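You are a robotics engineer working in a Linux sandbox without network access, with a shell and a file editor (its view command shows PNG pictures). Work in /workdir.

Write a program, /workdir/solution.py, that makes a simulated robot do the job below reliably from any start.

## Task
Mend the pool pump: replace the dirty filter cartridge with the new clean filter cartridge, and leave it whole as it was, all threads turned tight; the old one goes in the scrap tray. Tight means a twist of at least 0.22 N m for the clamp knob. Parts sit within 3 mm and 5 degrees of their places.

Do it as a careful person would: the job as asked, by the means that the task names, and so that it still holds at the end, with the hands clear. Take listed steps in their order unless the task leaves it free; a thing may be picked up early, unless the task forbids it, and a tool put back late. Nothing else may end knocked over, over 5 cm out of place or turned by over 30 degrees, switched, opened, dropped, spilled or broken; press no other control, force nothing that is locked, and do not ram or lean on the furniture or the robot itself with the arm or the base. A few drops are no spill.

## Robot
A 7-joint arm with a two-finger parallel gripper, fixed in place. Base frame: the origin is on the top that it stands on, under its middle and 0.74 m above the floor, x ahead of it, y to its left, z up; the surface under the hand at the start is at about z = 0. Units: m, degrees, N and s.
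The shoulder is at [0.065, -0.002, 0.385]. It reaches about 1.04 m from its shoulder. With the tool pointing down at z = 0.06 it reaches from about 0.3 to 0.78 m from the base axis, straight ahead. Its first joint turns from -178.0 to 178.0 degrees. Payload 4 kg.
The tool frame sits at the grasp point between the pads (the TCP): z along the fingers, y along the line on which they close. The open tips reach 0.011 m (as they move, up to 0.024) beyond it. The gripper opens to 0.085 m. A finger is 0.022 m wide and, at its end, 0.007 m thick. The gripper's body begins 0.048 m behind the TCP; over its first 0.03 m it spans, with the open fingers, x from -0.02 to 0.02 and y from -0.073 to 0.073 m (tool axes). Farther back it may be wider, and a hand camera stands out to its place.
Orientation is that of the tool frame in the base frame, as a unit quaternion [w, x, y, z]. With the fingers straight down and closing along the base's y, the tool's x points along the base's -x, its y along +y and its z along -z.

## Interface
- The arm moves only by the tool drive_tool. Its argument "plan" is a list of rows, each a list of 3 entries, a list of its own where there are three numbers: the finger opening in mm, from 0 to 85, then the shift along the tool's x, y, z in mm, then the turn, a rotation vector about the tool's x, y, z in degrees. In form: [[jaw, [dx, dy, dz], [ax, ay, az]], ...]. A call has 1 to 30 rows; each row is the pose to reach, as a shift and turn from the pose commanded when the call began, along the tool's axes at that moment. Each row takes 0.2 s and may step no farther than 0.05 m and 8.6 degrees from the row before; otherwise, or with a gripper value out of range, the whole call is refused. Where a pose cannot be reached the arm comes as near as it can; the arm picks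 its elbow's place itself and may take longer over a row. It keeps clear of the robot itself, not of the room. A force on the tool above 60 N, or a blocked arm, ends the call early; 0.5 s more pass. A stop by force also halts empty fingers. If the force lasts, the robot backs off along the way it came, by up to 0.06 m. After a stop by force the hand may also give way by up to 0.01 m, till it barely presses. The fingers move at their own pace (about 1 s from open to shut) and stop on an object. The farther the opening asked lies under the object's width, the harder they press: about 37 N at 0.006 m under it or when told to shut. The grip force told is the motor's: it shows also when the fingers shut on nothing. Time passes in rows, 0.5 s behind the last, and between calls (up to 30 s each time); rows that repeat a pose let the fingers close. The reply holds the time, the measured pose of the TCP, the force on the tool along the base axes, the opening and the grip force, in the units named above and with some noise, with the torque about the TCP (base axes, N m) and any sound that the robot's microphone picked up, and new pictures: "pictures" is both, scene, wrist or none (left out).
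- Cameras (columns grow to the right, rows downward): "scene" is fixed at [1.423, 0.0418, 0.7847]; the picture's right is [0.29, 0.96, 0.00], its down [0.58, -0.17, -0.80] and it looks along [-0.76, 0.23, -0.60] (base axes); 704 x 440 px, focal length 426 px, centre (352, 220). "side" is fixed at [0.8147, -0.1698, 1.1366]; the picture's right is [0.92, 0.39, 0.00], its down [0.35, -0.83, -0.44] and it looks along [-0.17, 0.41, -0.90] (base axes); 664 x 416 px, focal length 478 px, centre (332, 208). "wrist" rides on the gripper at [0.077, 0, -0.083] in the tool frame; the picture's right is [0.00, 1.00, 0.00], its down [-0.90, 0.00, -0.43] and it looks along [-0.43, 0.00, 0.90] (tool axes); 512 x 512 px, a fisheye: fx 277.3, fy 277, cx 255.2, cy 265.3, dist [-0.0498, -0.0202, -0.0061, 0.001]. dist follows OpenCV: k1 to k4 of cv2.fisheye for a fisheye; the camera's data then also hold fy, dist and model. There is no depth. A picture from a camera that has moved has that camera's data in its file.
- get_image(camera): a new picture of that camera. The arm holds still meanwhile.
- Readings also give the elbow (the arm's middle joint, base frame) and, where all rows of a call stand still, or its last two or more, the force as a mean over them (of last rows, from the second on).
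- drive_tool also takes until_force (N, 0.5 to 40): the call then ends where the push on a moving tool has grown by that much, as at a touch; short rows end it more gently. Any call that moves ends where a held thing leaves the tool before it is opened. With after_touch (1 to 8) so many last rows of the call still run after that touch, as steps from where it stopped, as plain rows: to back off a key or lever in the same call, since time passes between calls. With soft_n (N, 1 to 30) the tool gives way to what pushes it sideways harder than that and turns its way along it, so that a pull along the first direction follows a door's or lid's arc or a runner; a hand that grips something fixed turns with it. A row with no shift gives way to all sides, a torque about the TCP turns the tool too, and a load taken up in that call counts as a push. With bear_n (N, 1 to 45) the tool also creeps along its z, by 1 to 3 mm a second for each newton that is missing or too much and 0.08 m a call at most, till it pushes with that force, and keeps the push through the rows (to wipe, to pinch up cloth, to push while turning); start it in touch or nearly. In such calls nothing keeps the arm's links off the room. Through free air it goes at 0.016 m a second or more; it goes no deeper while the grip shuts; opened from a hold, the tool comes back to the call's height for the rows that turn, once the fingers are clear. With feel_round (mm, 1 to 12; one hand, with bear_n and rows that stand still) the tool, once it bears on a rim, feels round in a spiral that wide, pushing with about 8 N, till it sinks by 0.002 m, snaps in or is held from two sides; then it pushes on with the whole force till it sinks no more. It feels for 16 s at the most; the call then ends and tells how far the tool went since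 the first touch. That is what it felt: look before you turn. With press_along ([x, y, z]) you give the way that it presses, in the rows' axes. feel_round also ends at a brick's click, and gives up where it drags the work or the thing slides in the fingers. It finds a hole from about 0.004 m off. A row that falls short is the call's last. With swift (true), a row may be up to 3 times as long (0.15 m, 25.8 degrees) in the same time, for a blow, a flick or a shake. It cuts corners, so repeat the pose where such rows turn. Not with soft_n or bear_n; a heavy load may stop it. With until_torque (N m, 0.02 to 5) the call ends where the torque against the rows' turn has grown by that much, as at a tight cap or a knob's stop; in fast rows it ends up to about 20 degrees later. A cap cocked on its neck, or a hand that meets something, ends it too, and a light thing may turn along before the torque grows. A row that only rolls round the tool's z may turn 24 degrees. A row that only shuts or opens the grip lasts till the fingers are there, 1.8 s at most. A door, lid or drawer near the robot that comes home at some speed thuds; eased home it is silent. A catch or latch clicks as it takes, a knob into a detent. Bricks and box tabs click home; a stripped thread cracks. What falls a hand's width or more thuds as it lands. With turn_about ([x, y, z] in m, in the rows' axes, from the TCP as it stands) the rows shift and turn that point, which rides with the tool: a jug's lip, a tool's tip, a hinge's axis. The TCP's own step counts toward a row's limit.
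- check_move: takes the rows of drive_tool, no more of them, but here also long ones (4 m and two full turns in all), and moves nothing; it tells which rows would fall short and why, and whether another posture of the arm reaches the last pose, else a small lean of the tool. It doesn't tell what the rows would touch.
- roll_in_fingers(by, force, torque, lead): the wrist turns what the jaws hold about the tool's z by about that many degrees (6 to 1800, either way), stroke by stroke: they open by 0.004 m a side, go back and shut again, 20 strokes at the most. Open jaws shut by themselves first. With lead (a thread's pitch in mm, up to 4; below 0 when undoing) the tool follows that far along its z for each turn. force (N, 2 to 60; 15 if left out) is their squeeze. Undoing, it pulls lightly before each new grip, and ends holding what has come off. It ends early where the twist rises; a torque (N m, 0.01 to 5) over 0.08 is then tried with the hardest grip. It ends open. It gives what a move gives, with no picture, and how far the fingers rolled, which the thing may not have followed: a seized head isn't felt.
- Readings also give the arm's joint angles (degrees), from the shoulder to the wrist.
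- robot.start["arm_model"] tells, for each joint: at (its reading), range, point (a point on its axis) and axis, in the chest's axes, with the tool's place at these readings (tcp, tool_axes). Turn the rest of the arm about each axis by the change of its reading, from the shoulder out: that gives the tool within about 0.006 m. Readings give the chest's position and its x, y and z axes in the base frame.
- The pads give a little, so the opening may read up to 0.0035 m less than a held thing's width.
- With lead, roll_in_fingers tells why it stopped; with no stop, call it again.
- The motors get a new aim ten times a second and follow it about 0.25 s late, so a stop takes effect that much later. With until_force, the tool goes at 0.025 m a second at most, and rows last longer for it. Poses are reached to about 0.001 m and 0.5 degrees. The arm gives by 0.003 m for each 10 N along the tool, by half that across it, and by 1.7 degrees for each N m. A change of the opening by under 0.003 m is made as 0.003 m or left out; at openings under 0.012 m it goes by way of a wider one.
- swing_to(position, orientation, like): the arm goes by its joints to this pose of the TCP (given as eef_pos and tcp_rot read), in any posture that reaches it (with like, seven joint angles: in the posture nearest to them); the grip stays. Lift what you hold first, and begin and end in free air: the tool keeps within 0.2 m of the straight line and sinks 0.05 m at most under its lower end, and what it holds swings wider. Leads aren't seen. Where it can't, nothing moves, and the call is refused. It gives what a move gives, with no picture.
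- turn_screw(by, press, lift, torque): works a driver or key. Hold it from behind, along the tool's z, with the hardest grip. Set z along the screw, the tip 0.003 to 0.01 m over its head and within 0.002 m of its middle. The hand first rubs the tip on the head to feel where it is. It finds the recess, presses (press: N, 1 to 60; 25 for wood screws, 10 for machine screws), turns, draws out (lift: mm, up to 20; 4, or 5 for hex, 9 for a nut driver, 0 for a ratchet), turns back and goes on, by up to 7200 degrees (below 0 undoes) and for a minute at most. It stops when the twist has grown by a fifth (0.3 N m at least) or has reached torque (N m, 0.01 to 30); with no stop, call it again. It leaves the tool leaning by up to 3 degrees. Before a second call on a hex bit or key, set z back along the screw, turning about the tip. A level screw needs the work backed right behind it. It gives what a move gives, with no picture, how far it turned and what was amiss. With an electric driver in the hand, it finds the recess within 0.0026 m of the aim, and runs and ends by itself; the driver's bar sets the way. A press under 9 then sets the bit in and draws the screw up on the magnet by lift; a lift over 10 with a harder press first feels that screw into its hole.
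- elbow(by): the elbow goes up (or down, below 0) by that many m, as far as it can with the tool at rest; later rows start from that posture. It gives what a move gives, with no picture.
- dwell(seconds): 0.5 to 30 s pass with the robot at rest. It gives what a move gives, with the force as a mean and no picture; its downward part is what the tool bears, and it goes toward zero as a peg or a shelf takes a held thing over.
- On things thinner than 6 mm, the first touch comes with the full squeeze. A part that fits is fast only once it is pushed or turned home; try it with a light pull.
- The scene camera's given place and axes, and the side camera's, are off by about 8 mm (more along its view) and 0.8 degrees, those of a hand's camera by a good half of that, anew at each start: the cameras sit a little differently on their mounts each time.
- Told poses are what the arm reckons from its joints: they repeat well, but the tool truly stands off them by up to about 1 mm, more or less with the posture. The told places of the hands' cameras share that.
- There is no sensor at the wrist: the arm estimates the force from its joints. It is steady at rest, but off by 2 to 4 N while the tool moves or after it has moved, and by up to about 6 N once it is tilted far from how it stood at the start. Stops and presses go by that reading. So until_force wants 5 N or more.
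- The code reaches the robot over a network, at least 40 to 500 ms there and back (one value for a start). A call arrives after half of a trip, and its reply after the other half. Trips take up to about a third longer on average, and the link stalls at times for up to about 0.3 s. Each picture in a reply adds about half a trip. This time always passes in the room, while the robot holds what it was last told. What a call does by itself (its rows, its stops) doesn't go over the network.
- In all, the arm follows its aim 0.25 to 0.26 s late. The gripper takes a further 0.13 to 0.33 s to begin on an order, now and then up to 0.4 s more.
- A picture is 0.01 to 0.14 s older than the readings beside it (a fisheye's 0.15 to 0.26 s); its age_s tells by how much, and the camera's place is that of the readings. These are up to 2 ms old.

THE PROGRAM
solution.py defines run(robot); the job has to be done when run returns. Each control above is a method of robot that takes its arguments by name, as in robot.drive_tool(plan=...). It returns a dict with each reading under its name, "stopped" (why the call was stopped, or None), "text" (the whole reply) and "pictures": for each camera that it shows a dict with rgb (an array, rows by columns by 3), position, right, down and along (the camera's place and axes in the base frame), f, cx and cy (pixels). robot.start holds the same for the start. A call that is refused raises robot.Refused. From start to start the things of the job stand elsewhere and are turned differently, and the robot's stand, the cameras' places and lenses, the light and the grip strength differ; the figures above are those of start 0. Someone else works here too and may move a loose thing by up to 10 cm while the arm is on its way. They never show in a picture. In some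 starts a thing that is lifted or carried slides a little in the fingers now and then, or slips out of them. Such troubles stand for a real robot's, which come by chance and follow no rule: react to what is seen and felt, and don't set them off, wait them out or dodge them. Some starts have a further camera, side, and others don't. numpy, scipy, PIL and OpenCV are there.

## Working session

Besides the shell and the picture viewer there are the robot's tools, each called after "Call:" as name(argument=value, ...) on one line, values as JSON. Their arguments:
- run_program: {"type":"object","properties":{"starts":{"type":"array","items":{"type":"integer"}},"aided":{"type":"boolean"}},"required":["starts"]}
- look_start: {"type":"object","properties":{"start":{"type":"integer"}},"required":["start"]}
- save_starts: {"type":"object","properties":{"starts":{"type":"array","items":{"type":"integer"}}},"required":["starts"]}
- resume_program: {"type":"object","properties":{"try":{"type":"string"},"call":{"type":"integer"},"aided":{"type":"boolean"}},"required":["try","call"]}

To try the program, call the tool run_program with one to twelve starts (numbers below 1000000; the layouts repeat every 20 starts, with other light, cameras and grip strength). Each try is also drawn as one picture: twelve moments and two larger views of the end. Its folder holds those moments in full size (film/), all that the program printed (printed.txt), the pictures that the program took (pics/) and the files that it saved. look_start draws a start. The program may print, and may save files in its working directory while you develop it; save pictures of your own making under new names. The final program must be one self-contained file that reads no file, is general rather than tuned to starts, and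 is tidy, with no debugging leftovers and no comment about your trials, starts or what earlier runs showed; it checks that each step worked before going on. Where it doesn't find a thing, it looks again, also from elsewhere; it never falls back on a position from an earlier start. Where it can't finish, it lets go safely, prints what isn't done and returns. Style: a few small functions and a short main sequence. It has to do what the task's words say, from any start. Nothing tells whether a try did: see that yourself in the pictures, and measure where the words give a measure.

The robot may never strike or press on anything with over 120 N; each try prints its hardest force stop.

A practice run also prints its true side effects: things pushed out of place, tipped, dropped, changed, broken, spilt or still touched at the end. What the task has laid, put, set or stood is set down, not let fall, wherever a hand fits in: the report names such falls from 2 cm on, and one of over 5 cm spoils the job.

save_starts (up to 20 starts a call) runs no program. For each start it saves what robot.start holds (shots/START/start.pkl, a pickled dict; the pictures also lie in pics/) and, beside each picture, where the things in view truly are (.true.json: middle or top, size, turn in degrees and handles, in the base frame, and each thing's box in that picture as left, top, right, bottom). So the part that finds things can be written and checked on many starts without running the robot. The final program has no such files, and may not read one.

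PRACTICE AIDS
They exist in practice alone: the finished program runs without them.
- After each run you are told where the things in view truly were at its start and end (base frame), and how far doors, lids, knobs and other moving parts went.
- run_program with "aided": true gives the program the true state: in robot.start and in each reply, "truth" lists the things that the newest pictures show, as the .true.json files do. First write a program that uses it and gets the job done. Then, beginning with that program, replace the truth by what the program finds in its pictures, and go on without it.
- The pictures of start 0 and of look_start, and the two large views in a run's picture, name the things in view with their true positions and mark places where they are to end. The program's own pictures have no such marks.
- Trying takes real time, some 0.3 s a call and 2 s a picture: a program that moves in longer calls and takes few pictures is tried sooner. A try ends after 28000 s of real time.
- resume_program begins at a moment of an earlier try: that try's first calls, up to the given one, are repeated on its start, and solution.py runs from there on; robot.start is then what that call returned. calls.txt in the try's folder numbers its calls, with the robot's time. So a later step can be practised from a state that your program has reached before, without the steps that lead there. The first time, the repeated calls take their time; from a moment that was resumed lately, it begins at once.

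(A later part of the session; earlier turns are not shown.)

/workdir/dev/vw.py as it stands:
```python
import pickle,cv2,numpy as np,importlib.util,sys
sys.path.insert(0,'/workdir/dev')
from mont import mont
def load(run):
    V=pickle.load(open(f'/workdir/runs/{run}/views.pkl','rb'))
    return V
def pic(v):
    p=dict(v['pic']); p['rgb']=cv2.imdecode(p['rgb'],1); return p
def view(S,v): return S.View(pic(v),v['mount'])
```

Call:
resume_program(try="036_start10", call=174, aided=true)

```text
start 10: the program ran to its end; ended at 511 s after 106 calls; force stops 0; side effects: pool filter old was dropped, not set down; picture: runs/039_start10/film.png
truly, at the start (base frame, m): clean filter cartridge middle [0.49, 0.669, 0.048], turned -72.0 degrees; filter dome middle [0.23, 0.477, 0.103], turned 45.0 degrees; clamp knob middle [0.23, 0.477, 0.172], turned 45.0 degrees; dirty filter cartridge middle [0.23, 0.477, 0.078], turned 45.0 degrees; scrap dish top [0.046, 0.293, 0.004], turned 45.0 degrees; pool pump middle [0.268, 0.515, 0.086], turned 45.0 degrees; scrap tray middle [0.046, 0.293, 0.018], turned 45.0 degrees
truly, at the end (base frame, m): clean filter cartridge middle [0.231, 0.477, 0.078], turned -106.0 degrees; filter dome middle [0.064, 0.562, 0.058], turned -158.0 degrees; clamp knob middle [0.354, 0.348, 0.012], turned -36.0 degrees; dirty filter cartridge middle [0.065, 0.303, 0.052], turned 66.0 degrees; scrap dish top [0.046, 0.293, 0.004], turned 45.0 degrees; pool pump middle [0.268, 0.515, 0.086], turned 45.0 degrees; scrap tray middle [0.046, 0.293, 0.018], turned 45.0 degrees
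454s Setback: the clean cartridge was not upright.
506s True {'centre': [0.231, 0.477, 0.078], 'tilt': 180}
end 511s feels 0
```

```bash
cd /workdir; (cat dev/s3.py dev/tail.py dev/h10.py; echo "_WHICH=0; TRIES=4") > solution.py
```

```text
(no output)
```

Call:
resume_program(try="036_start0", call=199, aided=true)

```text
start 0: the program ran to its end; ended at 526 s after 103 calls; force stops 0; side effects: pool filter old was dropped, not set down; picture: runs/040_start0/film.png
truly, at the start (base frame, m): clean filter cartridge middle [0.834, 0.209, 0.048], turned -107.0 degrees; filter dome middle [0.5, 0.275, 0.103], turned 0.0 degrees; clamp knob middle [0.5, 0.275, 0.172], turned 0.0 degrees; dirty filter cartridge middle [0.5, 0.275, 0.078], turned 0.0 degrees; scrap dish top [0.24, 0.275, 0.004], turned 0.0 degrees
truly, at the end (base frame, m): clean filter cartridge middle [0.501, 0.276, 0.078], turned -22.0 degrees; filter dome middle [0.47, 0.449, 0.058], turned -74.0 degrees; clamp knob middle [0.5, 0.1, 0.012], turned -79.0 degrees; dirty filter cartridge middle [0.263, 0.268, 0.031], turned 90.0 degrees; scrap dish top [0.238, 0.275, 0.004], turned 0.0 degrees; pool pump middle [0.554, 0.275, 0.086], turned 0.0 degrees; scrap tray middle [0.238, 0.275, 0.018], turned 0.0 degrees
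465s Setback: the clean cartridge was not upright.
521s True {'centre': [0.501, 0.276, 0.078], 'tilt': 0}
end 526s feels 0
```

```bash
cd /workdir; ls runs | tail -5; wc -l dev/s3.py solution.py; F='   fit|measure v'; for r in 038_start12 037_start18; do echo == $r; grep -vE "$F" runs/$r/trace.txt | grep -E "scrap tray|find_lying|STOP|PRINT|open|go " | cut -c1-190; done
```

```text
036_start7
037_start18
038_start12
039_start10
040_start0
  928 dev/s3.py
 1002 solution.py
 1930 total
== 038_start12
 243.2 open   -> None w 85.3 Mz -0.14
 249.2 locate v1 scrap tray [345.   32.1   0. ] 0.13  -> [325.   46.1   0. ] 
 317.3 find_lying  dirty cartridge 0.35  -> ([351.  103.1  27. ],124) 
 317.3 PRINT True {'centre': [0.348, 0.109, 0.044], 'tilt': 71}
 317.3 open   -> None w 85.3 Mz -0.20
== 037_start18
 254.1 open   -> None w 85.3 Mz 0.01
 260.6 locate v1 scrap tray [384.1  33.1   0. ] 0.13  -> [364.1  41.1   0. ] 
 323.2 find_lying  dirty cartridge 0.35  -> ([364.1 -24.9  27. ],80) 
 327.2 open  0.073  -> None w 73.2 Mz -0.04
 346.6 STOP stopped in row 11: the force on the tool changed by as much as was ask [0.3636, -0.025, 0.0495] [1.6, 0.4, 2.7]
 349.1 open  0.038  -> None w 54.5 Mz -0.07
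 368.0 STOP stopped in row 18: the force on the tool changed by as much as was ask [0.3636, 0.0418, 0.0534] [0.8, -0.5, 0.2]
 369.5 open  0.078  -> None w 78.0 Mz -0.15
 372.6 PRINT Setback: the dirty cartridge was not upright.
 373.9 open   -> None w 85.3 Mz -0.02
 383.1 locate v19 scrap tray [364.1  41.1   0. ] 0.13  -> [360.1  13.1   0. ] 
 437.4 find_lying  dirty cartridge 0.35  -> ([364.1  52.1  27. ],100) 
 441.3 open  0.073  -> None w 72.7 Mz 0.08
 462.6 open  0.038  -> None w 52.0 Mz 0.10
 477.9 STOP stopped in row 24: the force on the tool changed by as much as was ask [0.3604, 0.0116, 0.0315] [-0.4, 0.5, 1.5]
 479.4 open  0.078  -> None w 78.5 Mz 0.19
 483.3 PRINT Setback: the dirty cartridge was not upright.
 485.2 open   -> None w 85.3 Mz -0.04
 493.6 locate v35 scrap tray [360.1  13.1   0. ] 0.13  -> [362.1  39.1   0. ] 
 542.2 find_lying  dirty cartridge 0.35  -> ([357.1  12.1  27. ],92) 
 542.2 PRINT True {'centre': [0.36, 0.011, 0.03], 'tilt': 90}
 542.2 open   -> None w 85.3 Mz -0.03
```

```bash
cd /workdir; sed -n 1,135p dev/s3.py; echo ...; sed -n 375,530p dev/s3.py
```

```text
"""Replaces the filter cartridge of the pool pump.

Lengths are in metres, angles in degrees and places in the base frame, with the table at z = 0.
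The place of a part is the middle of its foot.
"""
from contextlib import suppress
from copy import copy
from dataclasses import dataclass, replace
from itertools import product

import cv2
import numpy as np
from scipy.optimize import least_squares
from scipy.spatial.transform import Rotation

UP = np.array([0., 0., 1.])
SHOULDER = np.array([.06, 0.])
CAMERA_REACH = .077             # how far the hand camera stands out from the tool's axis
HAND_LENGTH = .31               # from the wrist to the grasp point
WRIST_REACH = (.265, .68)       # how near to the shoulder the wrist gets over the table, and how far from it
TRAVEL = .312                   # tool height at which a held part clears the pump's rod
SURVEY = .40                    # tool height for a wide view
WOOD = np.array([175, 125, 69])  # the table's colour, which serves as white balance
STROKE = 280.                   # the wrist's roll in one stroke at the knob
THREAD = 6 * 360.               # the knob's way on its thread
TIGHT = .5                      # N m to be read at the knob: the 0.22 asked, and room for the reading's noise
TRIES = 8


class Setback(Exception):
    """A step has not worked and may be tried again."""


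class OutOfReach(Setback):
    """The arm has not got where it was sent."""


# ---------------------------------------------------------------- what the things look like

FAR, NEAR, ALL = 1, -1, 0


@dataclass(frozen=True)
class Shape:
    name: str
    bands: tuple            # rings that find it: tone, z, inner radius, outer radius, weight
    rims: tuple = ()        # circles that measure it: z, radius, the half that is seen as an edge
    outward: tuple = ()     # the change of colour across its rims, where that is known
    lobes: float = 0.       # depth of six lobes on the rims
    grip: float = 0.        # height of the grasp point over its foot
    width: float = 0.       # width between the pads
    seat: float = 0.        # height of its foot on the pump
    lead_in: float = 0.     # how far over the seat it may first touch the pump
    height: float = 0.
    girth: float = 0.       # its greatest radius
    side: tuple = ()        # boxes that find it lying: tone, from and to along it from its middle, half width


KNOB = Shape("clamp knob", (("dark", .02, 0, .02, 1), ("dark", .02, .025, .031, -1)),
             ((.0219, .0222, FAR),), outward=(.6, .6, .6), lobes=.0016,
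             grip=.024, width=.045, seat=.16, lead_in=.011)
DOME = Shape("filter dome",
             (("blue", .115, .006, .019, .8), ("blue", .09, .006, .019, .4), ("blue", .103, .026, .034, -1)),
             ((.1157, .0188, ALL), (.1157, .0045, ALL), (.092, .0192, NEAR)),
             grip=.114, width=.037, seat=.045, lead_in=.041,
             height=.115, girth=.045, side=(("blue", .0335, .0565, .018), ("cool", -.0455, .0325, .04)))
MOUTH_UP = replace(DOME, side=(("cool", -.01, .05, .025), ("cold", -.07, .055, .04)))   # resting on neck and shoulder
CLEAN = Shape("clean cartridge",
              (("blue", .095, .015, .025, 1), ("blue", .095, .031, .038, -1), ("blue", .095, 0, .009, -.3)),
              ((.0956, .0268, FAR), (.0936, .027, NEAR), (.0956, .0118, ALL)),
              grip=.096, width=.053, seat=.03, lead_in=.014, height=.095, girth=.027,
              side=(("pale", -.043, .043, .027), ("blue", -.051, -.043, .025), ("blue", .043, .051, .025)))
DIRTY = replace(CLEAN, name="dirty cartridge", grip=.098,
                bands=(("slate", .095, .015, .025, 1), ("slate", .095, .031, .038, -1)),
                side=(("murky", -.043, .043, .027), ("cold", -.051, -.043, .025), ("cold", .043, .051, .025)))
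PUMP = replace(KNOB, name="pump", bands=(("dark", .016, 0, .016, .5), ("dark", .016, .032, .06, -.5),
                                         ("cool", -.04, 0, .042, .7), ("cool", -.04, .06, .09, -.7),
                                         ("wood", -.04, 0, .04, -.5)))
BOWL = Shape("pump's bowl", (("pale", .059, .045, .051, 1), ("pale", .059, .036, .043, -1)),
             ((.058, .0452, ALL), (.0596, .0516, FAR)))
ROD = Shape("pump's rod", (("blue", .16, .008, .017, 1), ("blue", .16, .024, .032, -1), ("blue", .168, 0, .003, -.3)),
            ((.17, .004, FAR),), outward=(-.7, 0, .7))
TRAY = Shape("scrap tray", (("red", .02, 0, .07, 1), ("wood", .02, 0, .07, -1), ("murky", .02, 0, .07, 1),
                            ("red", .02, .11, .13, -1)))
TRAY_FLOOR = .004
ON_THREAD = .1675               # height of the knob's foot where its thread begins


# ---------------------------------------------------------------- geometry

def at(xy, z):
    return np.array([xy[0], xy[1], z])


def apart(a, b):
    return np.linalg.norm(np.asarray(a)[..., :2] - np.asarray(b)[..., :2], axis=-1)


def radius(p):
    return apart(p, SHOULDER)


def heading(p):
    return np.degrees(np.arctan2(p[..., 1] - SHOULDER[1], p[..., 0] - SHOULDER[0]))


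def wrapped(angle):
    return (angle + 180) % 360 - 180


def towards(angle):
    return np.stack([np.cos(np.radians(angle)), np.sin(np.radians(angle)), 0. * angle], -1)


def polar(r, angle, z):
    return at(SHOULDER, z) + r * towards(angle)


def tool_axes(azimuth, tilt, cant=0.):
    """Fingers down, the camera towards the azimuth, the tips tilted that way and canted to the left of it."""
    return Rotation.from_euler("ZXY", [azimuth, cant, -tilt], degrees=True).as_matrix() * (1, -1, -1)


def tilt_for(*places):
    """The least tilt with which the hand, its camera outwards, reaches all of the places."""
    r = radius(np.array(places))
    return np.degrees(np.arcsin(np.clip(0, r.max() - WRIST_REACH[1], r.min() - WRIST_REACH[0]) / HAND_LENGTH))


def lean_for(place, azimuth, least_tilt, most_cant):
    """The least tilt and cant with which the hand, its camera towards the azimuth, reaches the place."""
    def cost(lean):
        r = radius(place - HAND_LENGTH * tool_axes(azimuth, *lean)[:, 2])
        return abs(r - np.clip(r, *WRIST_REACH)) + np.hypot(*lean) / 2000

...
    def __init__(self, robot):
        self.robot, self.opening, self.tilt, self.cant = robot, .085, 0., 0.
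        self.held, self.hold = None, None       # the part carried, and its place in the tool's axes
        self.mount = np.zeros(6)
        self.read(robot.start)
        self.reset_aim()
        camera = robot.get_image(camera="wrist")["pictures"]["wrist"]
        self.stand_off = camera_axes(camera) @ (camera["position"] - self.place)

    def read(self, reply):
        self.place, self.width = np.array(reply["eef_pos"], float), reply["grip_width"]
        self.axes = Rotation.from_quat(np.roll(reply["tcp_rot"], -1)).as_matrix()
        self.twist, self.wrist = reply["moment"][2], reply["joint angles"][6]
        return reply["stopped"]

    def reset_aim(self):
        self.aim, self.aim_axes = self.place, self.axes
        azimuth, cant, dip = Rotation.from_matrix(self.axes * (1, -1, -1)).as_euler("ZXY", degrees=True)
        self.turn = self.wrist + wrapped(azimuth - heading(self.place) - self.wrist)
        if np.hypot(self.tilt + dip, self.cant - cant) > 3:
            self.tilt, self.cant = -dip, cant

    def drive(self, poses, **limits):
        """Runs through the poses; True if one of the limits ended that early."""
        for first in range(0, len(poses), 30):
            rows = poses[first:first + 30]
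            plan = [[self.opening * 1000, ((place - self.aim) @ self.aim_axes * 1000).tolist(),
                     Rotation.from_matrix(self.aim_axes.T @ axes).as_rotvec(degrees=True).tolist()]
                    for place, axes in rows]
            stopped = self.read(self.robot.drive_tool(plan=plan, **limits)) or ""
            askew = np.degrees(Rotation.from_matrix(self.axes.T @ rows[-1][1]).magnitude())
            short = max(np.linalg.norm(self.place - rows[-1][0]), askew * .001)
            if stopped or short > .004 or "bear_n" in limits:
                self.reset_aim()
            else:
                self.aim, self.aim_axes = rows[-1]
            if self.held and ("left the tool" in stopped or self.width < self.held.width - .007):
                lost, self.held = self.held, None
                raise Setback(f"the {lost.name} slipped out of the fingers")
            if (stopped or short > .015) and not limits:
                raise OutOfReach("the arm did not get where it was sent")
            if stopped:
                return True
        return False

    def go(self, goal, turn=None, tilt=None, cant=None, step=.035, **limits):
        angles = self.turn, self.tilt, self.cant
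        self.turn, self.tilt, self.cant = (old if new is None else new for old, new in zip(angles, (turn, tilt, cant)))
        here = np.array([radius(self.aim), heading(self.aim), self.aim[2], *angles])
        there = np.array([radius(goal), heading(goal), goal[2], self.turn, self.tilt, self.cant])
        out, around, up, rolled, tilted, canted = np.abs(there - here)
        length = np.linalg.norm([out, np.radians(around) * max(here[0], there[0]), up])
        rows = int(max(length / step, np.hypot(around + rolled, tilted + canted) / 7.5)) + 1
        return self.drive([(polar(r, angle, z), tool_axes(angle + turn, *lean))
                           for r, angle, z, turn, *lean in np.linspace(here, there, rows + 1)[1:]], **limits)

    def to_height(self, z, step=.025, **limits):
        heights = np.linspace(self.aim[2], z, int(abs(z - self.aim[2]) / step) + 2)[1:]
        return self.drive([(at(self.aim, height), self.aim_axes) for height in heights], **limits)

    def rise(self):
        if self.aim[2] < TRAVEL - .005:
            self.to_height(TRAVEL)

    def travel(self, goal, turn=0., tilt=None, cant=0.):
        """To a place above the things, by way of the travel height."""
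        self.rise()
        self.go(goal, turn, tilt, cant)
        self.aim = self.aim + .4 * (self.place - self.aim)      # stops leave the aim a little off

    def unwind(self, angle):
        """Takes the hand up at this heading, and the arm into its usual posture: elbow up, wrist in mid range."""
        goal, quaternion = polar(.45, angle, SURVEY), Rotation.from_matrix(tool_axes(angle, 0)).as_quat()
        with suppress(OutOfReach, self.robot.Refused):
            self.travel(goal, tilt=0.)
        self.read(self.robot.swing_to(position=goal.tolist(), orientation=np.roll(quaternion, 1).tolist(),
                                      like=[float(angle), 15, 0, 90, 0, 75, 0]))
        self.tilt = self.cant = 0.
        self.reset_aim()

    def roll(self, turn, **limits):
        angles = np.linspace(0, self.turn - turn, int(abs(self.turn - turn) / 23.5) + 2)[1:]
        self.turn = turn
        return self.drive([(self.aim, self.aim_axes @ Rotation.from_euler("z", angle, degrees=True).as_matrix())
                           for angle in angles], **limits)

    def open(self, opening=.085):
        self.held = None
        if opening != self.opening:
            self.opening = opening
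            self.drive([(self.aim, self.aim_axes)])

    def close(self, part):
        self.open(part.width - .015)
        if abs(self.width - part.width) > .005:
            raise Setback(f"the fingers did not close on the {part.name}")

    def reach(self, grasp, part):
        if self.go(grasp, step=.005, until_force=6):
            raise Setback(f"the fingers met something on the way to the {part.name}")

    def reach_leaning(self, grasp, part, turn, least_tilt=-24, most_cant=18):
        """Comes to a part that may have rolled far, leaning as need be; the way back from there."""
        lean = lean_for(grasp, heading(grasp) + turn, least_tilt, most_cant)
        before = grasp - .06 * tool_axes(heading(grasp) + turn, *lean)[:, 2]
        way = polar(np.clip(radius(before), .35, .55), heading(before), TRAVEL), at(before, TRAVEL), before
        self.travel(way[0], np.clip(turn, -170, 170), *lean)
        for place in way[1:]:
            self.reach(place, part)
        if self.go(grasp, step=.005, until_force=6):        # a part that is propped up lies higher
            self.go(self.aim + .005 * UP)
        return way[::-1]

    def touch_down(self, goal, margin=.025):
        """Lowers the tool to the goal till the held part touches; slowly, from where it could."""
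        self.go(at(goal, max(goal[2] + margin, self.held.height + .02)), step=.02)
        if not self.go(goal - .012 * UP, step=.004, until_force=6):
            raise Setback(f"the {self.held.name} found nothing to rest on")

    def feel_down(self):
        """Bears on the held part and feels round till it drops into its seat."""
        self.drive([(self.aim, self.aim_axes)] * 3, bear_n=8, feel_round=4, press_along=(-UP @ self.aim_axes).tolist())

    def look(self):
        self.read(self.robot.dwell(seconds=.5))     # a picture is older than its readings
        camera = self.robot.get_image(camera="wrist")["pictures"]["wrist"]
        return View({**camera, "position": self.place + self.stand_off @ camera_axes(camera)}, self.mount)

    def take_hold(self, part, place):
        """Measures where a part that was just gripped at `place` sits between the fingers."""
        pose, share = fit(self.look(), part, [place], (0, 1))
        self.held, self.hold = part, ((pose[:3] if share > .5 else place) - self.place) @ self.axes

    def held_place(self):
        """Where the held part is, measured anew, as it may have slid down between the fingers."""
        view = self.look()
        place = self.place + self.axes @ self.hold
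        pose, share = fit(view, self.held, [place - slide * UP for slide in np.arange(0, .021, .004)], (2,))
        return pose[:3] if share > .3 else place


# ---------------------------------------------------------------- handling

class Bench:
    """The hand, and where the things were last seen."""

    def __init__(self, robot):
        self.robot, self.hand = robot, Hand(robot)
        self.pump, self.places, self.view = None, {}, None
        self.middle = heading(self.hand.place)
        self.idle_twists = []       # what the arm reads as twist at the knob with open fingers

    def look_down_on(self, place, z=TRAVEL):
        """A view from above the place or, where the arm cannot get there, from its usual posture."""
        r = radius(place)
        stand = polar(max(r - CAMERA_REACH - .005, min(r, .26)), heading(place), z)
```

```bash
cd /workdir; sed -n 530,800p dev/s3.py; python3 -m pyflakes dev/s3.py 2>&1 | head; awk 'length>120' dev/s3.py
```

```text
        stand = polar(max(r - CAMERA_REACH - .005, min(r, .26)), heading(place), z)
        try:
            self.hand.travel(stand, tilt=None if self.hand.held else tilt_for(stand))
        except OutOfReach:
            self.hand.unwind(self.middle)
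        self.view = self.hand.look()
        return self.view

    def wide_views(self):
        yield View(self.robot.get_image(camera="scene")["pictures"]["scene"])
        for r, angle in ((.5, 0), (.7, 0), (.5, -30), (.5, 30), (.35, 0)):
            yield self.look_down_on(polar(r, self.middle + angle, 0), SURVEY)

    def guesses(self, shape):
        if shape in self.places:
            yield self.places[shape]
        if shape is not PUMP and shape is not TRAY:
            yield at(self.pump, shape.seat)
        region = (at(SHOULDER, KNOB.seat), .86) if shape is PUMP else (self.pump, .48)
        for view in self.wide_views():
            yield from (place for place in candidates(view, shape, *region, .004)
                        if abs(wrapped(heading(place) - self.middle)) < 70)

    def find(self, shape):
        """The thing's place, measured from above; where it is not as last seen, it is sought from elsewhere."""
        for guess in self.guesses(shape):
            place = locate(self.look_down_on(guess), shape, guess, .13)
            if place is not None and abs(place[2] - guess[2]) > .01:        # a second look tells its true size
                again = locate(self.look_down_on(place, SURVEY), shape, place, .02)
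                place = place if again is not None and abs(again[2] - place[2]) < .008 else None
            if place is not None:
                self.places[shape] = place
                if shape in (BOWL, ROD) or shape.seat and abs(place[2] - shape.seat) < .005:
                    self.pump = at(place, 0)
                return place
        return self.find_fallen(shape)

    def find_lying(self, part, enough):
        for view in self.wide_views():
            lay = locate_lying(view, part, self.pump, self.pump, .6, enough / 2)
            for _ in range(2):
                lay = lay and locate_lying(self.look_down_on(lay[0]), part, self.pump, lay[0], .04, enough)
            if lay:
                return lay
        return None

    def find_fallen(self, part):
        """Seeks a part that is not upright and stands it up; the dirty cartridge need only lie within the tray."""
        if part is DOME and (hung := locate_hanging(self.look_down_on(self.pump), self.pump)):
            self.unhook_dome(*hung)
        elif part in (DOME, CLEAN) and (lay := self.find_lying(part, .35)):
            self.stand_up(part, *lay)
        elif part is DOME and (lay := self.find_lying(MOUTH_UP, .45)):
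            self.tip_dome(*lay)
        elif part is DIRTY and (lay := self.find_lying(part, .35)):
            along, across = np.abs(towards(lay[1] + np.array([0, 90])) @ (lay[0] - self.places[TRAY]))
            if along < .036 and across < .07:
                return self.places[TRAY]
            self.lay_in_tray(*lay)
        else:
            raise Setback(f"the {part.name} is nowhere to be seen")
        raise Setback(f"the {part.name} was not upright")

    def on_pump(self, place):
        return apart(place, self.pump) < .035 and place[2] > .02

    def seated(self, part, place):
        return self.on_pump(place) and abs(place[2] - part.seat) < .005

    def bare_spot(self):
        """A roomy place on the table near the pump, from the last view."""
        places = grid(self.pump, .4, .005)
        bare = self.view.ring_mean("wood", places, 0, .008) > .7
        room = cv2.distanceTransform(bare.astype("u1"), cv2.DIST_L2, 5) * .005
        score = np.minimum(room, .11) - .2 * apart(places, self.pump) - (np.abs(radius(places) - .47) > .14)
        best = np.unravel_index(score.argmax(), score.shape)
        if room[best] < .06:
            raise Setback("there is no room on the table")
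        return places[best]

    def bare_strip(self):
        """A place and a turn at which the hand has the room and the reach to tilt far both ways."""
        view, places, turns = self.look_down_on(self.pump, SURVEY), grid(self.pump, .4, .01), (-70, -50, 50, 70, 90)

        def share(tone, way, length):
            return np.mean([view.sample(tone, places + along * way + across * np.cross(way, UP))
                            for along in np.linspace(-length, length, 15)
                            for across in np.linspace(-.075, .075, 7)], axis=0)

        def merit(way):
            wrists = np.max([radius(places + side * .22 * way) for side in (-1, 1)], axis=0)
            return (wrists < .68) * share("wood", way, .17) - .3 * share("pale", way, .3)

        fits = (radius(places) > .35) & (view.ring_mean("wood", places, 0, .06) > .96)
        aside = ramp(np.abs(heading(places) - self.middle), 25, 60)       # far aside, the elbow may meet a wall
        score = fits * np.array([merit(towards(heading(places) + turn)) for turn in turns]) - .15 * aside
        turn, *best = np.unravel_index(score.argmax(), score.shape)
        if score.max() < .75:
            raise Setback("there is no room on the table")
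        return places[tuple(best)], turns[turn]

    def clear_turn(self, grasp, turns=(0, 45, -45, 90, -90, 135, -135)):
        """The least of the turns that keeps the fingers and the camera over bare table at this grasp point."""
        corners = np.array([[(0, -.07, 0), (0, .07, 0)] + [(x, y, -.07) for x in (.08, .12) for y in (-.03, .03)]])

        def merit(turn):
            points = grasp + corners @ tool_axes(heading(grasp) + turn, 0).T
            return self.view.sample("wood", points).mean() - abs(turn) / 1000

        return max(turns, key=merit)

    def pick(self, part, place, tilt):
        hand, grasp = self.hand, place + part.grip * UP
        hand.open()
        hand.travel(at(place, TRAVEL), 0 if tilt or self.on_pump(place) else self.clear_turn(grasp), tilt)
        hand.go(at(place, grasp[2] + .06), step=.025)
        for look in range(3):
            place = measure(hand.look(), part, place, enough=.5)
            if place is None or apart(place, hand.place) > .012:
                raise Setback(f"the {part.name} has moved")
            if look and apart(place, hand.place) < .003:
                break
            hand.reach(place + part.grip * UP, part)
        hand.close(part)
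        hand.take_hold(part, place)
        hand.go(hand.aim + .03 * UP, step=.008)

    def lower(self, goal, turn=0., lead_in=0.):
        """Brings the held part down on the goal till it touches; how far it then still is above it."""
        hand = self.hand
        hand.travel(at(goal, TRAVEL), turn)
        hand.touch_down(goal - hand.axes @ hand.hold, lead_in + .025)
        return hand.held_place()[2] - goal[2]

    def let_go(self, place):
        self.places[self.hand.held] = place
        self.hand.open(self.hand.held.width + .025)
        self.hand.rise()

    def set_down(self, goal):
        hand = self.hand
        if self.lower(goal, 0 if hand.tilt or goal[2] else self.clear_turn(goal + hand.held.grip * UP)) > .006:
            raise Setback(f"the {hand.held.name} met something on the way down")
        self.let_go(goal)

    def turn_along(self, grasp, way):
        return self.clear_turn(grasp, wrapped(way - heading(grasp) + np.array([0, 180])))

    def pick_lying(self, part, middle, way):
        """Lifts a lying part, the camera over its foot; how far from its top end. A cartridge's ends are alike."""
        hand, from_top = self.hand, .008 if part is DOME else part.height / 2
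        grasp = middle + (part.height / 2 - from_top) * towards(way) + .004 * UP
        hand.open(part.width + .02)
        if part is DOME:
            way_back = hand.reach_leaning(grasp, part, wrapped(way + 180 - heading(grasp)), -6, 36)
        else:
            way_back = hand.reach_leaning(grasp, part, self.turn_along(grasp, way))
        hand.close(part)
        hand.held, hand.hold = part, np.array([0, 0, grasp[2]])
        for place in way_back:
            hand.go(place, step=.02)
        return from_top

    def lay_in_tray(self, middle, way):
        hand, tray = self.hand, self.places[TRAY]
        self.pick_lying(DIRTY, middle, way)
        hand.travel(at(tray, TRAVEL), 90, cant=-tilt_for(tray))
        hand.touch_down(at(tray, TRAY_FLOOR + DIRTY.girth + .004))
        self.let_go(tray)

    def stand_up(self, part, middle, way):
        """Lays the part on a bare strip, grips its top end at a slant and stands it up with a quarter turn."""
        hand, (spot, turn) = self.hand, self.bare_strip()
        self.places[part], azimuth = spot, heading(spot) + turn
        laid = spot + self.pick_lying(part, middle, way) * towards(azimuth)
        hand.travel(at(laid, TRAVEL), azimuth - heading(laid))
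        hand.touch_down(at(laid, part.girth + .004))
        hand.open(part.width + .016)
        if hand.place[2] > part.girth + .02:
            raise Setback(f"the {part.name} has swung down between the fingers")
        hand.go(at(spot, part.girth + .001), turn, 45.)
        hand.close(part)
        hand.held = part
        hand.to_height(part.height + .045)
        hand.go(hand.aim, tilt=-45.)
        hand.touch_down(at(spot, part.height), .04)
        self.let_go(spot)

    def unhook_dome(self, foot, way, lean):
        """Grips the leaning dome with half its lean, and stands it on the table with the other half."""
        hand, spot = self.hand, self.bare_spot()
        grasp = foot + (DOME.grip + .002) * Rotation.from_euler("ZY", [way, lean], degrees=True).apply(UP)
        turn = wrapped(way - heading(grasp))
        turn, tilt = (turn, -lean / 2) if abs(turn) < 90 else (wrapped(turn + 180), lean / 2)
        hand.open()
        hand.travel(at(grasp, TRAVEL), turn, tilt)
        hand.go(grasp + .04 * UP)
        hand.reach(grasp, DOME)
        hand.close(DOME)
        hand.held, hand.hold = DOME, (foot - hand.place) @ hand.axes
        hand.to_height(TRAVEL, .01)
        hand.go(hand.aim, tilt=-tilt)
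        self.set_down(spot)

    def tip_dome(self, middle, way):
        """Strokes over a dome that rests mouth up, from its neck on, so that it comes to lie on its side."""
        hand, start = self.hand, at(middle, .13) + .045 * towards(way)
        hand.open(.04)
        hand.reach_leaning(start, DOME, self.turn_along(start, way))
        hand.go(start - .075 * towards(way), step=.004, until_force=6)

    def insert(self, z, play):
        """Brings the held part down over the rod till its foot is within `play` of the height z."""
        hand = self.hand
        gap = self.lower(at(self.pump, z), lead_in=hand.held.lead_in)
        for _ in range(2):
            if gap > play:
                hand.feel_down()
                gap = hand.held_place()[2] - z
        if gap > play:
            raise Setback(f"the {hand.held.name} does not go home")

    def grip_knob(self, z, turn):
        """Grips the knob on the pump, its foot at z, with the hand so turned."""
        hand = self.hand
        hand.open(KNOB.width + .016)
        hand.roll(turn)
        if hand.go(at(self.pump, z + KNOB.grip), tilt=0., step=.005, until_force=12):
            raise Setback("the fingers met something on the way to the knob")
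        self.idle_twists.append(hand.twist)
        hand.close(KNOB)

    def put_aside(self):
        """Sets the held part down where it stood on the table, or else on a bare spot."""
        spot = self.places[self.hand.held]
        if spot[2] > .02:
            self.look_down_on(self.pump, SURVEY)
            spot = self.bare_spot()
        self.set_down(spot)

    def free_hand(self):
        """Sets down what the hand holds, at worst on what is right below, and takes the hand clear of everything."""
        hand = self.hand
        for set_down in (self.put_aside, self.put_aside, lambda: hand.to_height(.02, .004, until_force=6)):
            try:
                if hand.held:
                    set_down()
                hand.open()
                return hand.unwind(self.middle)
            except (Setback, self.robot.Refused) as setback:
                print(f"While freeing the hand: {setback}.")


# ---------------------------------------------------------------- the job
# A step returns True once it sees that its work is done; till then it does that work and is called again.

def find_pump(bench):
    hand, knob = bench.hand, bench.find(PUMP)
    views = [bench.view]
    for turn, z, back in ((0, SURVEY, 1), (-110, .225, 1), (0, .225, 1), (110, .225, 1), (0, .225, 0)):
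        hand.go(at(knob, z) - back * CAMERA_REACH * towards(heading(knob) + turn), turn, 0.)
        views.append(hand.look())
    hand.mount, knob = mount_error(views, at(knob, KNOB.seat))
    bench.pump, bench.middle = at(knob, 0), heading(knob)
    return True


def remove_knob(bench):
    hand, place = bench.hand, bench.find(KNOB)
    if not bench.on_pump(place):
        return True
python3.13: No module named pyflakes
```

```bash
cd /workdir; cp dev/s3.py solution.py; cp dev/s3.py dev/s3_backup3.py; python3 -c "import solution"; grep -n "open(\"\|open('\|truth\|pickle" solution.py
```

```text
(no output)
```

Call:
run_program(starts=[62,63,64,65,66,67,68,69,70,71,72,73])

```text
start 62: the program ran to its end; ended at 472 s after 292 calls; force stops 0; side effects: none; picture: runs/041_start62/film.png
truly, at the start (base frame, m): clean filter cartridge middle [0.51, -0.364, 0.048], turned 171.0 degrees; filter dome middle [0.477, -0.088, 0.103], turned -45.0 degrees; clamp knob middle [0.477, -0.088, 0.172], turned -45.0 degrees; dirty filter cartridge middle [0.477, -0.088, 0.078], turned -45.0 degrees; scrap dish top [0.293, 0.096, 0.004], turned -45.0 degrees
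truly, at the end (base frame, m): clean filter cartridge middle [0.478, -0.087, 0.078], turned 62.0 degrees; filter dome middle [0.478, -0.087, 0.103], turned -41.0 degrees; clamp knob middle [0.477, -0.088, 0.172], turned -135.0 degrees; dirty filter cartridge middle [0.293, 0.085, 0.052], turned -13.0 degrees; scrap dish top [0.293, 0.096, 0.004], turned -45.0 degrees; pool pump middle [0.515, -0.126, 0.086], turned -45.0 degrees
The knob withstands 0.60 N m.
The clean cartridge is in, the knob is tight and the dirty cartridge is in the tray.

start 63: the program ran to its end; ended at 562 s after 328 calls; force stops 0; side effects: none; picture: runs/041_start63/film.png
truly, at the start (base frame, m): clean filter cartridge middle [0.535, 0.614, 0.048], turned -133.0 degrees; filter dome middle [0.265, 0.513, 0.103], turned 45.0 degrees; clamp knob middle [0.265, 0.513, 0.172], turned 45.0 degrees; dirty filter cartridge middle [0.265, 0.513, 0.078], turned 45.0 degrees; scrap dish top [0.081, 0.329, 0.004], turned 45.0 degrees; scrap tray middle [0.081, 0.329, 0.018], turned 45.0 degrees; rubber duck middle [-0.346, 0.389, 0.038], turned 5.0 degrees
truly, at the end (base frame, m): clean filter cartridge middle [0.265, 0.513, 0.078], turned -117.0 degrees; filter dome middle [0.264, 0.513, 0.103], turned 45.0 degrees; clamp knob middle [0.347, 0.453, 0.012], turned -27.0 degrees; dirty filter cartridge middle [0.088, 0.326, 0.052], turned 65.0 degrees; scrap dish top [0.081, 0.329, 0.004], turned 45.0 degrees; pool pump middle [0.303, 0.55, 0.086], turned 45.0 degrees; scrap tray middle [0.081, 0.329, 0.018], turned 45.0 degrees
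Setback: the clamp knob has moved.
Setback: the clamp knob has moved.
Setback: the clamp knob has moved.
Setback: the clamp knob has moved.
Setback: the clamp knob has moved.
Setback: the clamp knob has moved.
Setback: the clamp knob has moved.
Setback: the clamp knob has moved.
Not done: set the knob on its thread; turn the knob tight.

start 64: the program ran to its end; ended at 563 s after 298 calls; force stops 0; side effects: none; picture: runs/041_start64/film.png
truly, at the start (base frame, m): clean filter cartridge middle [0.441, -0.235, 0.048], turned 170.0 degrees; filter dome middle [0.513, -0.124, 0.103], turned -45.0 degrees; clamp knob middle [0.513, -0.124, 0.172], turned -45.0 degrees; dirty filter cartridge middle [0.513, -0.124, 0.078], turned -45.0 degrees; scrap dish top [0.329, 0.06, 0.004], turned -45.0 degrees
truly, at the end (base frame, m): clean filter cartridge middle [0.512, -0.124, 0.078], turned 52.0 degrees; filter dome middle [0.513, -0.125, 0.103], turned -45.0 degrees; clamp knob middle [0.513, -0.124, 0.172], turned -127.0 degrees; dirty filter cartridge middle [0.328, 0.045, 0.052], turned -20.0 degrees; scrap dish top [0.329, 0.06, 0.004], turned -45.0 degrees; pool pump middle [0.55, -0.161, 0.086], turned -45.0 degrees
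The knob withstands 0.54 N m.
The clean cartridge is in, the knob is tight and the dirty cartridge is in the tray.

start 65: the program ran to its end; ended at 493 s after 296 calls; force stops 0; side effects: none; picture: runs/041_start65/film.png
truly, at the start (base frame, m): clean filter cartridge middle [0.731, -0.328, 0.048], turned 61.0 degrees; filter dome middle [0.513, -0.124, 0.103], turned -45.0 degrees; clamp knob middle [0.513, -0.124, 0.172], turned -45.0 degrees; dirty filter cartridge middle [0.513, -0.124, 0.078], turned -45.0 degrees; scrap dish top [0.329, 0.06, 0.004], turned -45.0 degrees; pool pump middle [0.551, -0.161, 0.086], turned -45.0 degrees
truly, at the end (base frame, m): clean filter cartridge middle [0.514, -0.122, 0.078], turned 71.0 degrees; filter dome middle [0.513, -0.122, 0.103], turned -45.0 degrees; clamp knob middle [0.514, -0.123, 0.172], turned -143.0 degrees; dirty filter cartridge middle [0.331, 0.052, 0.052], turned -19.0 degrees; scrap dish top [0.329, 0.06, 0.004], turned -45.0 degrees; pool pump middle [0.551, -0.161, 0.086], turned -45.0 degrees
The knob withstands 0.58 N m.
The clean cartridge is in, the knob is tight and the dirty cartridge is in the tray.

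start 66: the program ran to its end; ended at 558 s after 299 calls; force stops 0; side effects: none; picture: runs/041_start66/film.png
truly, at the start (base frame, m): clean filter cartridge middle [0.309, 0.206, 0.048], turned -172.0 degrees; filter dome middle [0.275, 0.5, 0.103], turned -90.0 degrees; clamp knob middle [0.275, 0.5, 0.172], turned -90.0 degrees; dirty filter cartridge middle [0.275, 0.5, 0.078], turned -90.0 degrees; scrap dish top [0.275, 0.76, 0.004], turned -90.0 degrees
truly, at the end (base frame, m): clean filter cartridge middle [0.276, 0.5, 0.078], turned 81.0 degrees; filter dome middle [0.274, 0.5, 0.103], turned -90.0 degrees; clamp knob middle [0.275, 0.5, 0.172], turned 176.0 degrees; dirty filter cartridge middle [0.269, 0.76, 0.052], turned -82.0 degrees; scrap dish top [0.275, 0.76, 0.004], turned -90.0 degrees; pool pump middle [0.275, 0.446, 0.086], turned -90.0 degrees
The knob withstands 0.58 N m.
The clean cartridge is in, the knob is tight and the dirty cartridge is in the tray.

start 67: the program ran to its end; ended at 577 s after 299 calls; force stops 0; side effects: none; picture: runs/041_start67/film.png
truly, at the start (base frame, m): clean filter cartridge middle [0.716, 0.155, 0.048], turned -104.0 degrees; filter dome middle [0.5, 0.275, 0.103], turned 0.0 degrees; clamp knob middle [0.5, 0.275, 0.172], turned 0.0 degrees; dirty filter cartridge middle [0.5, 0.275, 0.078], turned 0.0 degrees; scrap dish top [0.24, 0.275, 0.004], turned 0.0 degrees
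truly, at the end (base frame, m): clean filter cartridge middle [0.5, 0.275, 0.078], turned 139.0 degrees; filter dome middle [0.499, 0.275, 0.103], turned 6.0 degrees; clamp knob middle [0.5, 0.275, 0.172], turned -94.0 degrees; dirty filter cartridge middle [0.243, 0.27, 0.052], turned 20.0 degrees; scrap dish top [0.24, 0.275, 0.004], turned 0.0 degrees; pool pump middle [0.553, 0.275, 0.086], turned 0.0 degrees; scrap tray middle [0.24, 0.275, 0.018], turned 0.0 degrees
The knob withstands 0.50 N m.
The clean cartridge is in, the knob is tight and the dirty cartridge is in the tray.

start 68: the program ran to its end; ended at 670 s after 319 calls; force stops 0; side effects: none; picture: runs/041_start68/film.png
truly, at the start (base frame, m): clean filter cartridge middle [0.791, 0.221, 0.048], turned 91.0 degrees; filter dome middle [0.5, 0.275, 0.103], turned 0.0 degrees; clamp knob middle [0.5, 0.275, 0.172], turned 0.0 degrees; dirty filter cartridge middle [0.5, 0.275, 0.078], turned 0.0 degrees; scrap dish top [0.24, 0.275, 0.004], turned 0.0 degrees
truly, at the end (base frame, m): clean filter cartridge middle [0.5, 0.276, 0.078], turned 106.0 degrees; filter dome middle [0.499, 0.277, 0.103], turned 8.0 degrees; clamp knob middle [0.5, 0.277, 0.172], turned -107.0 degrees; dirty filter cartridge middle [0.236, 0.271, 0.052], turned 19.0 degrees; scrap dish top [0.24, 0.275, 0.004], turned 0.0 degrees; pool pump middle [0.554, 0.276, 0.086], turned -1.0 degrees; scrap tray middle [0.24, 0.275, 0.018], turned 0.0 degrees
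Setback: the filter dome slipped out of the fingers.
The knob withstands 0.77 N m.
The clean cartridge is in, the knob is tight and the dirty cartridge is in the tray.

start 69: the program ran to its end; ended at 509 s after 296 calls; force stops 0; side effects: none; picture: runs/041_start69/film.png
truly, at the start (base frame, m): clean filter cartridge middle [0.293, 0.253, 0.048], turned 106.0 degrees; filter dome middle [0.275, 0.5, 0.103], turned -90.0 degrees; clamp knob middle [0.275, 0.5, 0.172], turned -90.0 degrees; dirty filter cartridge middle [0.275, 0.5, 0.078], turned -90.0 degrees; scrap dish top [0.275, 0.76, 0.004], turned -90.0 degrees; pool pump middle [0.275, 0.446, 0.086], turned -90.0 degrees
truly, at the end (base frame, m): clean filter cartridge middle [0.277, 0.5, 0.078], turned 80.0 degrees; filter dome middle [0.277, 0.501, 0.103], turned -91.0 degrees; clamp knob middle [0.277, 0.5, 0.172], turned 175.0 degrees; dirty filter cartridge middle [0.27, 0.762, 0.052], turned -82.0 degrees; scrap dish top [0.275, 0.76, 0.004], turned -90.0 degrees; pool pump middle [0.276, 0.447, 0.086], turned -91.0 degrees
The knob withstands 0.57 N m.
The clean cartridge is in, the knob is tight and the dirty cartridge is in the tray.

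start 70: the program ran to its end; ended at 516 s after 298 calls; force stops 0; side effects: none; picture: runs/041_start70/film.png
truly, at the start (base frame, m): clean filter cartridge middle [0.49, 0.669, 0.048], turned -72.0 degrees; filter dome middle [0.23, 0.477, 0.103], turned 45.0 degrees; clamp knob middle [0.23, 0.477, 0.172], turned 45.0 degrees; dirty filter cartridge middle [0.23, 0.477, 0.078], turned 45.0 degrees; scrap dish top [0.046, 0.293, 0.004], turned 45.0 degrees; pool pump middle [0.267, 0.515, 0.086], turned 45.0 degrees
truly, at the end (base frame, m): clean filter cartridge middle [0.229, 0.478, 0.078], turned -59.0 degrees; filter dome middle [0.229, 0.478, 0.103], turned 48.0 degrees; clamp knob middle [0.229, 0.477, 0.172], turned -51.0 degrees; dirty filter cartridge middle [0.046, 0.287, 0.052], turned 68.0 degrees; scrap dish top [0.046, 0.293, 0.004], turned 45.0 degrees; pool pump middle [0.267, 0.515, 0.086], turned 45.0 degrees; scrap tray middle [0.046, 0.293, 0.018], turned 45.0 degrees
The knob withstands 0.73 N m.
The clean cartridge is in, the knob is tight and the dirty cartridge is in the tray.

start 71: the program ran to its end; ended at 552 s after 295 calls; force stops 0; side effects: none; picture: runs/041_start71/film.png
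truly, at the start (base frame, m): clean filter cartridge middle [0.613, -0.3, 0.048], turned -40.0 degrees; filter dome middle [0.477, -0.088, 0.103], turned -45.0 degrees; clamp knob middle [0.477, -0.088, 0.172], turned -45.0 degrees; dirty filter cartridge middle [0.477, -0.088, 0.078], turned -45.0 degrees; scrap dish top [0.293, 0.096, 0.004], turned -45.0 degrees; pool pump middle [0.515, -0.126, 0.086], turned -45.0 degrees
truly, at the end (base frame, m): clean filter cartridge middle [0.479, -0.086, 0.078], turned 111.0 degrees; filter dome middle [0.478, -0.087, 0.103], turned -45.0 degrees; clamp knob middle [0.479, -0.087, 0.172], turned -138.0 degrees; dirty filter cartridge middle [0.297, 0.094, 0.052], turned -12.0 degrees; scrap dish top [0.293, 0.096, 0.004], turned -45.0 degrees; pool pump middle [0.516, -0.125, 0.086], turned -46.0 degrees
The knob withstands 0.61 N m.
The clean cartridge is in, the knob is tight and the dirty cartridge is in the tray.

start 72: the program ran to its end; ended at 545 s after 312 calls; force stops 0; side effects: none; picture: runs/041_start72/film.png
truly, at the start (base frame, m): clean filter cartridge middle [0.709, -0.286, 0.048], turned -23.0 degrees; filter dome middle [0.513, -0.124, 0.103], turned -45.0 degrees; clamp knob middle [0.513, -0.124, 0.172], turned -45.0 degrees; dirty filter cartridge middle [0.513, -0.124, 0.078], turned -45.0 degrees; scrap dish top [0.329, 0.06, 0.004], turned -45.0 degrees
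truly, at the end (base frame, m): clean filter cartridge middle [0.513, -0.124, 0.078], turned -15.0 degrees; filter dome middle [0.512, -0.124, 0.103], turned 91.0 degrees; clamp knob middle [0.513, -0.124, 0.172], turned -141.0 degrees; dirty filter cartridge middle [0.333, 0.06, 0.052], turned -17.0 degrees; scrap dish top [0.329, 0.06, 0.004], turned -45.0 degrees; pool pump middle [0.55, -0.161, 0.086], turned -45.0 degrees
Setback: the clean cartridge has moved.
The knob withstands 0.63 N m.
The clean cartridge is in, the knob is tight and the dirty cartridge is in the tray.

start 73: the program ran to its end; ended at 599 s after 311 calls; force stops 0; side effects: none; picture: runs/041_start73/film.png
truly, at the start (base frame, m): clean filter cartridge middle [0.283, 0.154, 0.048], turned -146.0 degrees; filter dome middle [0.275, 0.5, 0.103], turned -90.0 degrees; clamp knob middle [0.275, 0.5, 0.172], turned -90.0 degrees; dirty filter cartridge middle [0.275, 0.5, 0.078], turned -90.0 degrees; scrap dish top [0.275, 0.76, 0.004], turned -90.0 degrees; pool pump middle [0.275, 0.446, 0.086], turned -90.0 degrees
truly, at the end (base frame, m): clean filter cartridge middle [0.276, 0.501, 0.078], turned -69.0 degrees; filter dome middle [0.275, 0.5, 0.103], turned 38.0 degrees; clamp knob middle [0.276, 0.501, 0.172], turned 151.0 degrees; dirty filter cartridge middle [0.272, 0.754, 0.052], turned -83.0 degrees; scrap dish top [0.275, 0.76, 0.004], turned -90.0 degrees; pool pump middle [0.276, 0.447, 0.086], turned -90.0 degrees
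Setback: the filter dome has moved.
The knob withstands 0.65 N m.
The clean cartridge is in, the knob is tight and the dirty cartridge is in the tray.
```

```bash
cd /workdir; cat dev/rp.py; ls runs/041_start63/pics | tail -30; tail -60 runs/041_start63/calls.txt | tr '\n' ';'
```

```text
import sys,json,glob; sys.path.insert(0,'/workdir/dev')
from vw import *
def rpic(run,n):
    d=json.load(open(f'/workdir/runs/{run}/pics/{n:03d}_wrist.json')); d['position']=np.array(d['position'])
    d['rgb']=cv2.imread(f'/workdir/runs/{run}/pics/{n:03d}_wrist.png')[...,::-1].copy(); return d
def nums(run): return [int(f[-13:-10]) for f in sorted(glob.glob(f'/workdir/runs/{run}/pics/*_wrist.png'))]
def mount(S,run,pump):
    N=nums(run); N=[n for n in N if n>3][:6]
    return S.mount_error([S.View(rpic(run,n)) for n in N],S.at(pump,S.KNOB.seat))
309_wrist.json
309_wrist.png
313_wrist.json
313_wrist.png
317_wrist.json
317_wrist.png
323_wrist.json
323_wrist.png
326_wrist.json
326_wrist.png
330_wrist.json
330_wrist.png
334_wrist.json
334_wrist.png
340_wrist.json
340_wrist.png
343_wrist.json
343_wrist.png
347_wrist.json
347_wrist.png
351_wrist.json
351_wrist.png
357_wrist.json
357_wrist.png
360_wrist.json
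360_wrist.png
364_wrist.json
364_wrist.png
367_wrist.json
367_wrist.png
269 464.1 s drive_tool;270 466.8 s drive_tool;271 467.9 s dwell;272 468.1 s get_image;273 471.5 s drive_tool;274 472.7 s dwell;275 472.8 s get_image;276 476.5 s drive_tool;277 480.0 s drive_tool;278 480.9 s swing_to;279 482.6 s drive_tool;280 483.9 s dwell;281 484.1 s get_image;282 485.5 s drive_tool;283 486.7 s dwell;284 486.8 s get_image;285 490.4 s drive_tool;286 493.2 s drive_tool;287 494.3 s dwell;288 494.5 s get_image;289 497.9 s drive_tool;290 499.1 s dwell;291 499.3 s get_image;292 502.8 s drive_tool;293 506.3 s drive_tool;294 507.2 s swing_to;295 508.8 s drive_tool;296 510.0 s dwell;297 510.2 s get_image;298 511.6 s drive_tool;299 512.8 s dwell;300 513.0 s get_image;301 516.6 s drive_tool;302 519.3 s drive_tool;303 520.5 s dwell;304 520.7 s get_image;305 524.0 s drive_tool;306 525.2 s dwell;307 525.4 s get_image;308 528.9 s drive_tool;309 532.4 s drive_tool;310 533.4 s swing_to;311 534.9 s drive_tool;312 536.1 s dwell;313 536.2 s get_image;314 538.0 s drive_tool;315 539.2 s dwell;316 539.3 s get_image;317 542.9 s drive_tool;318 545.6 s drive_tool;319 546.9 s dwell;320 547.0 s get_image;321 550.5 s drive_tool;322 551.6 s dwell;323 551.8 s get_image;324 555.4 s drive_tool;325 558.9 s drive_tool;326 559.8 s swing_to;327 560.7 s drive_tool;328 561.6 s swing_to;
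```

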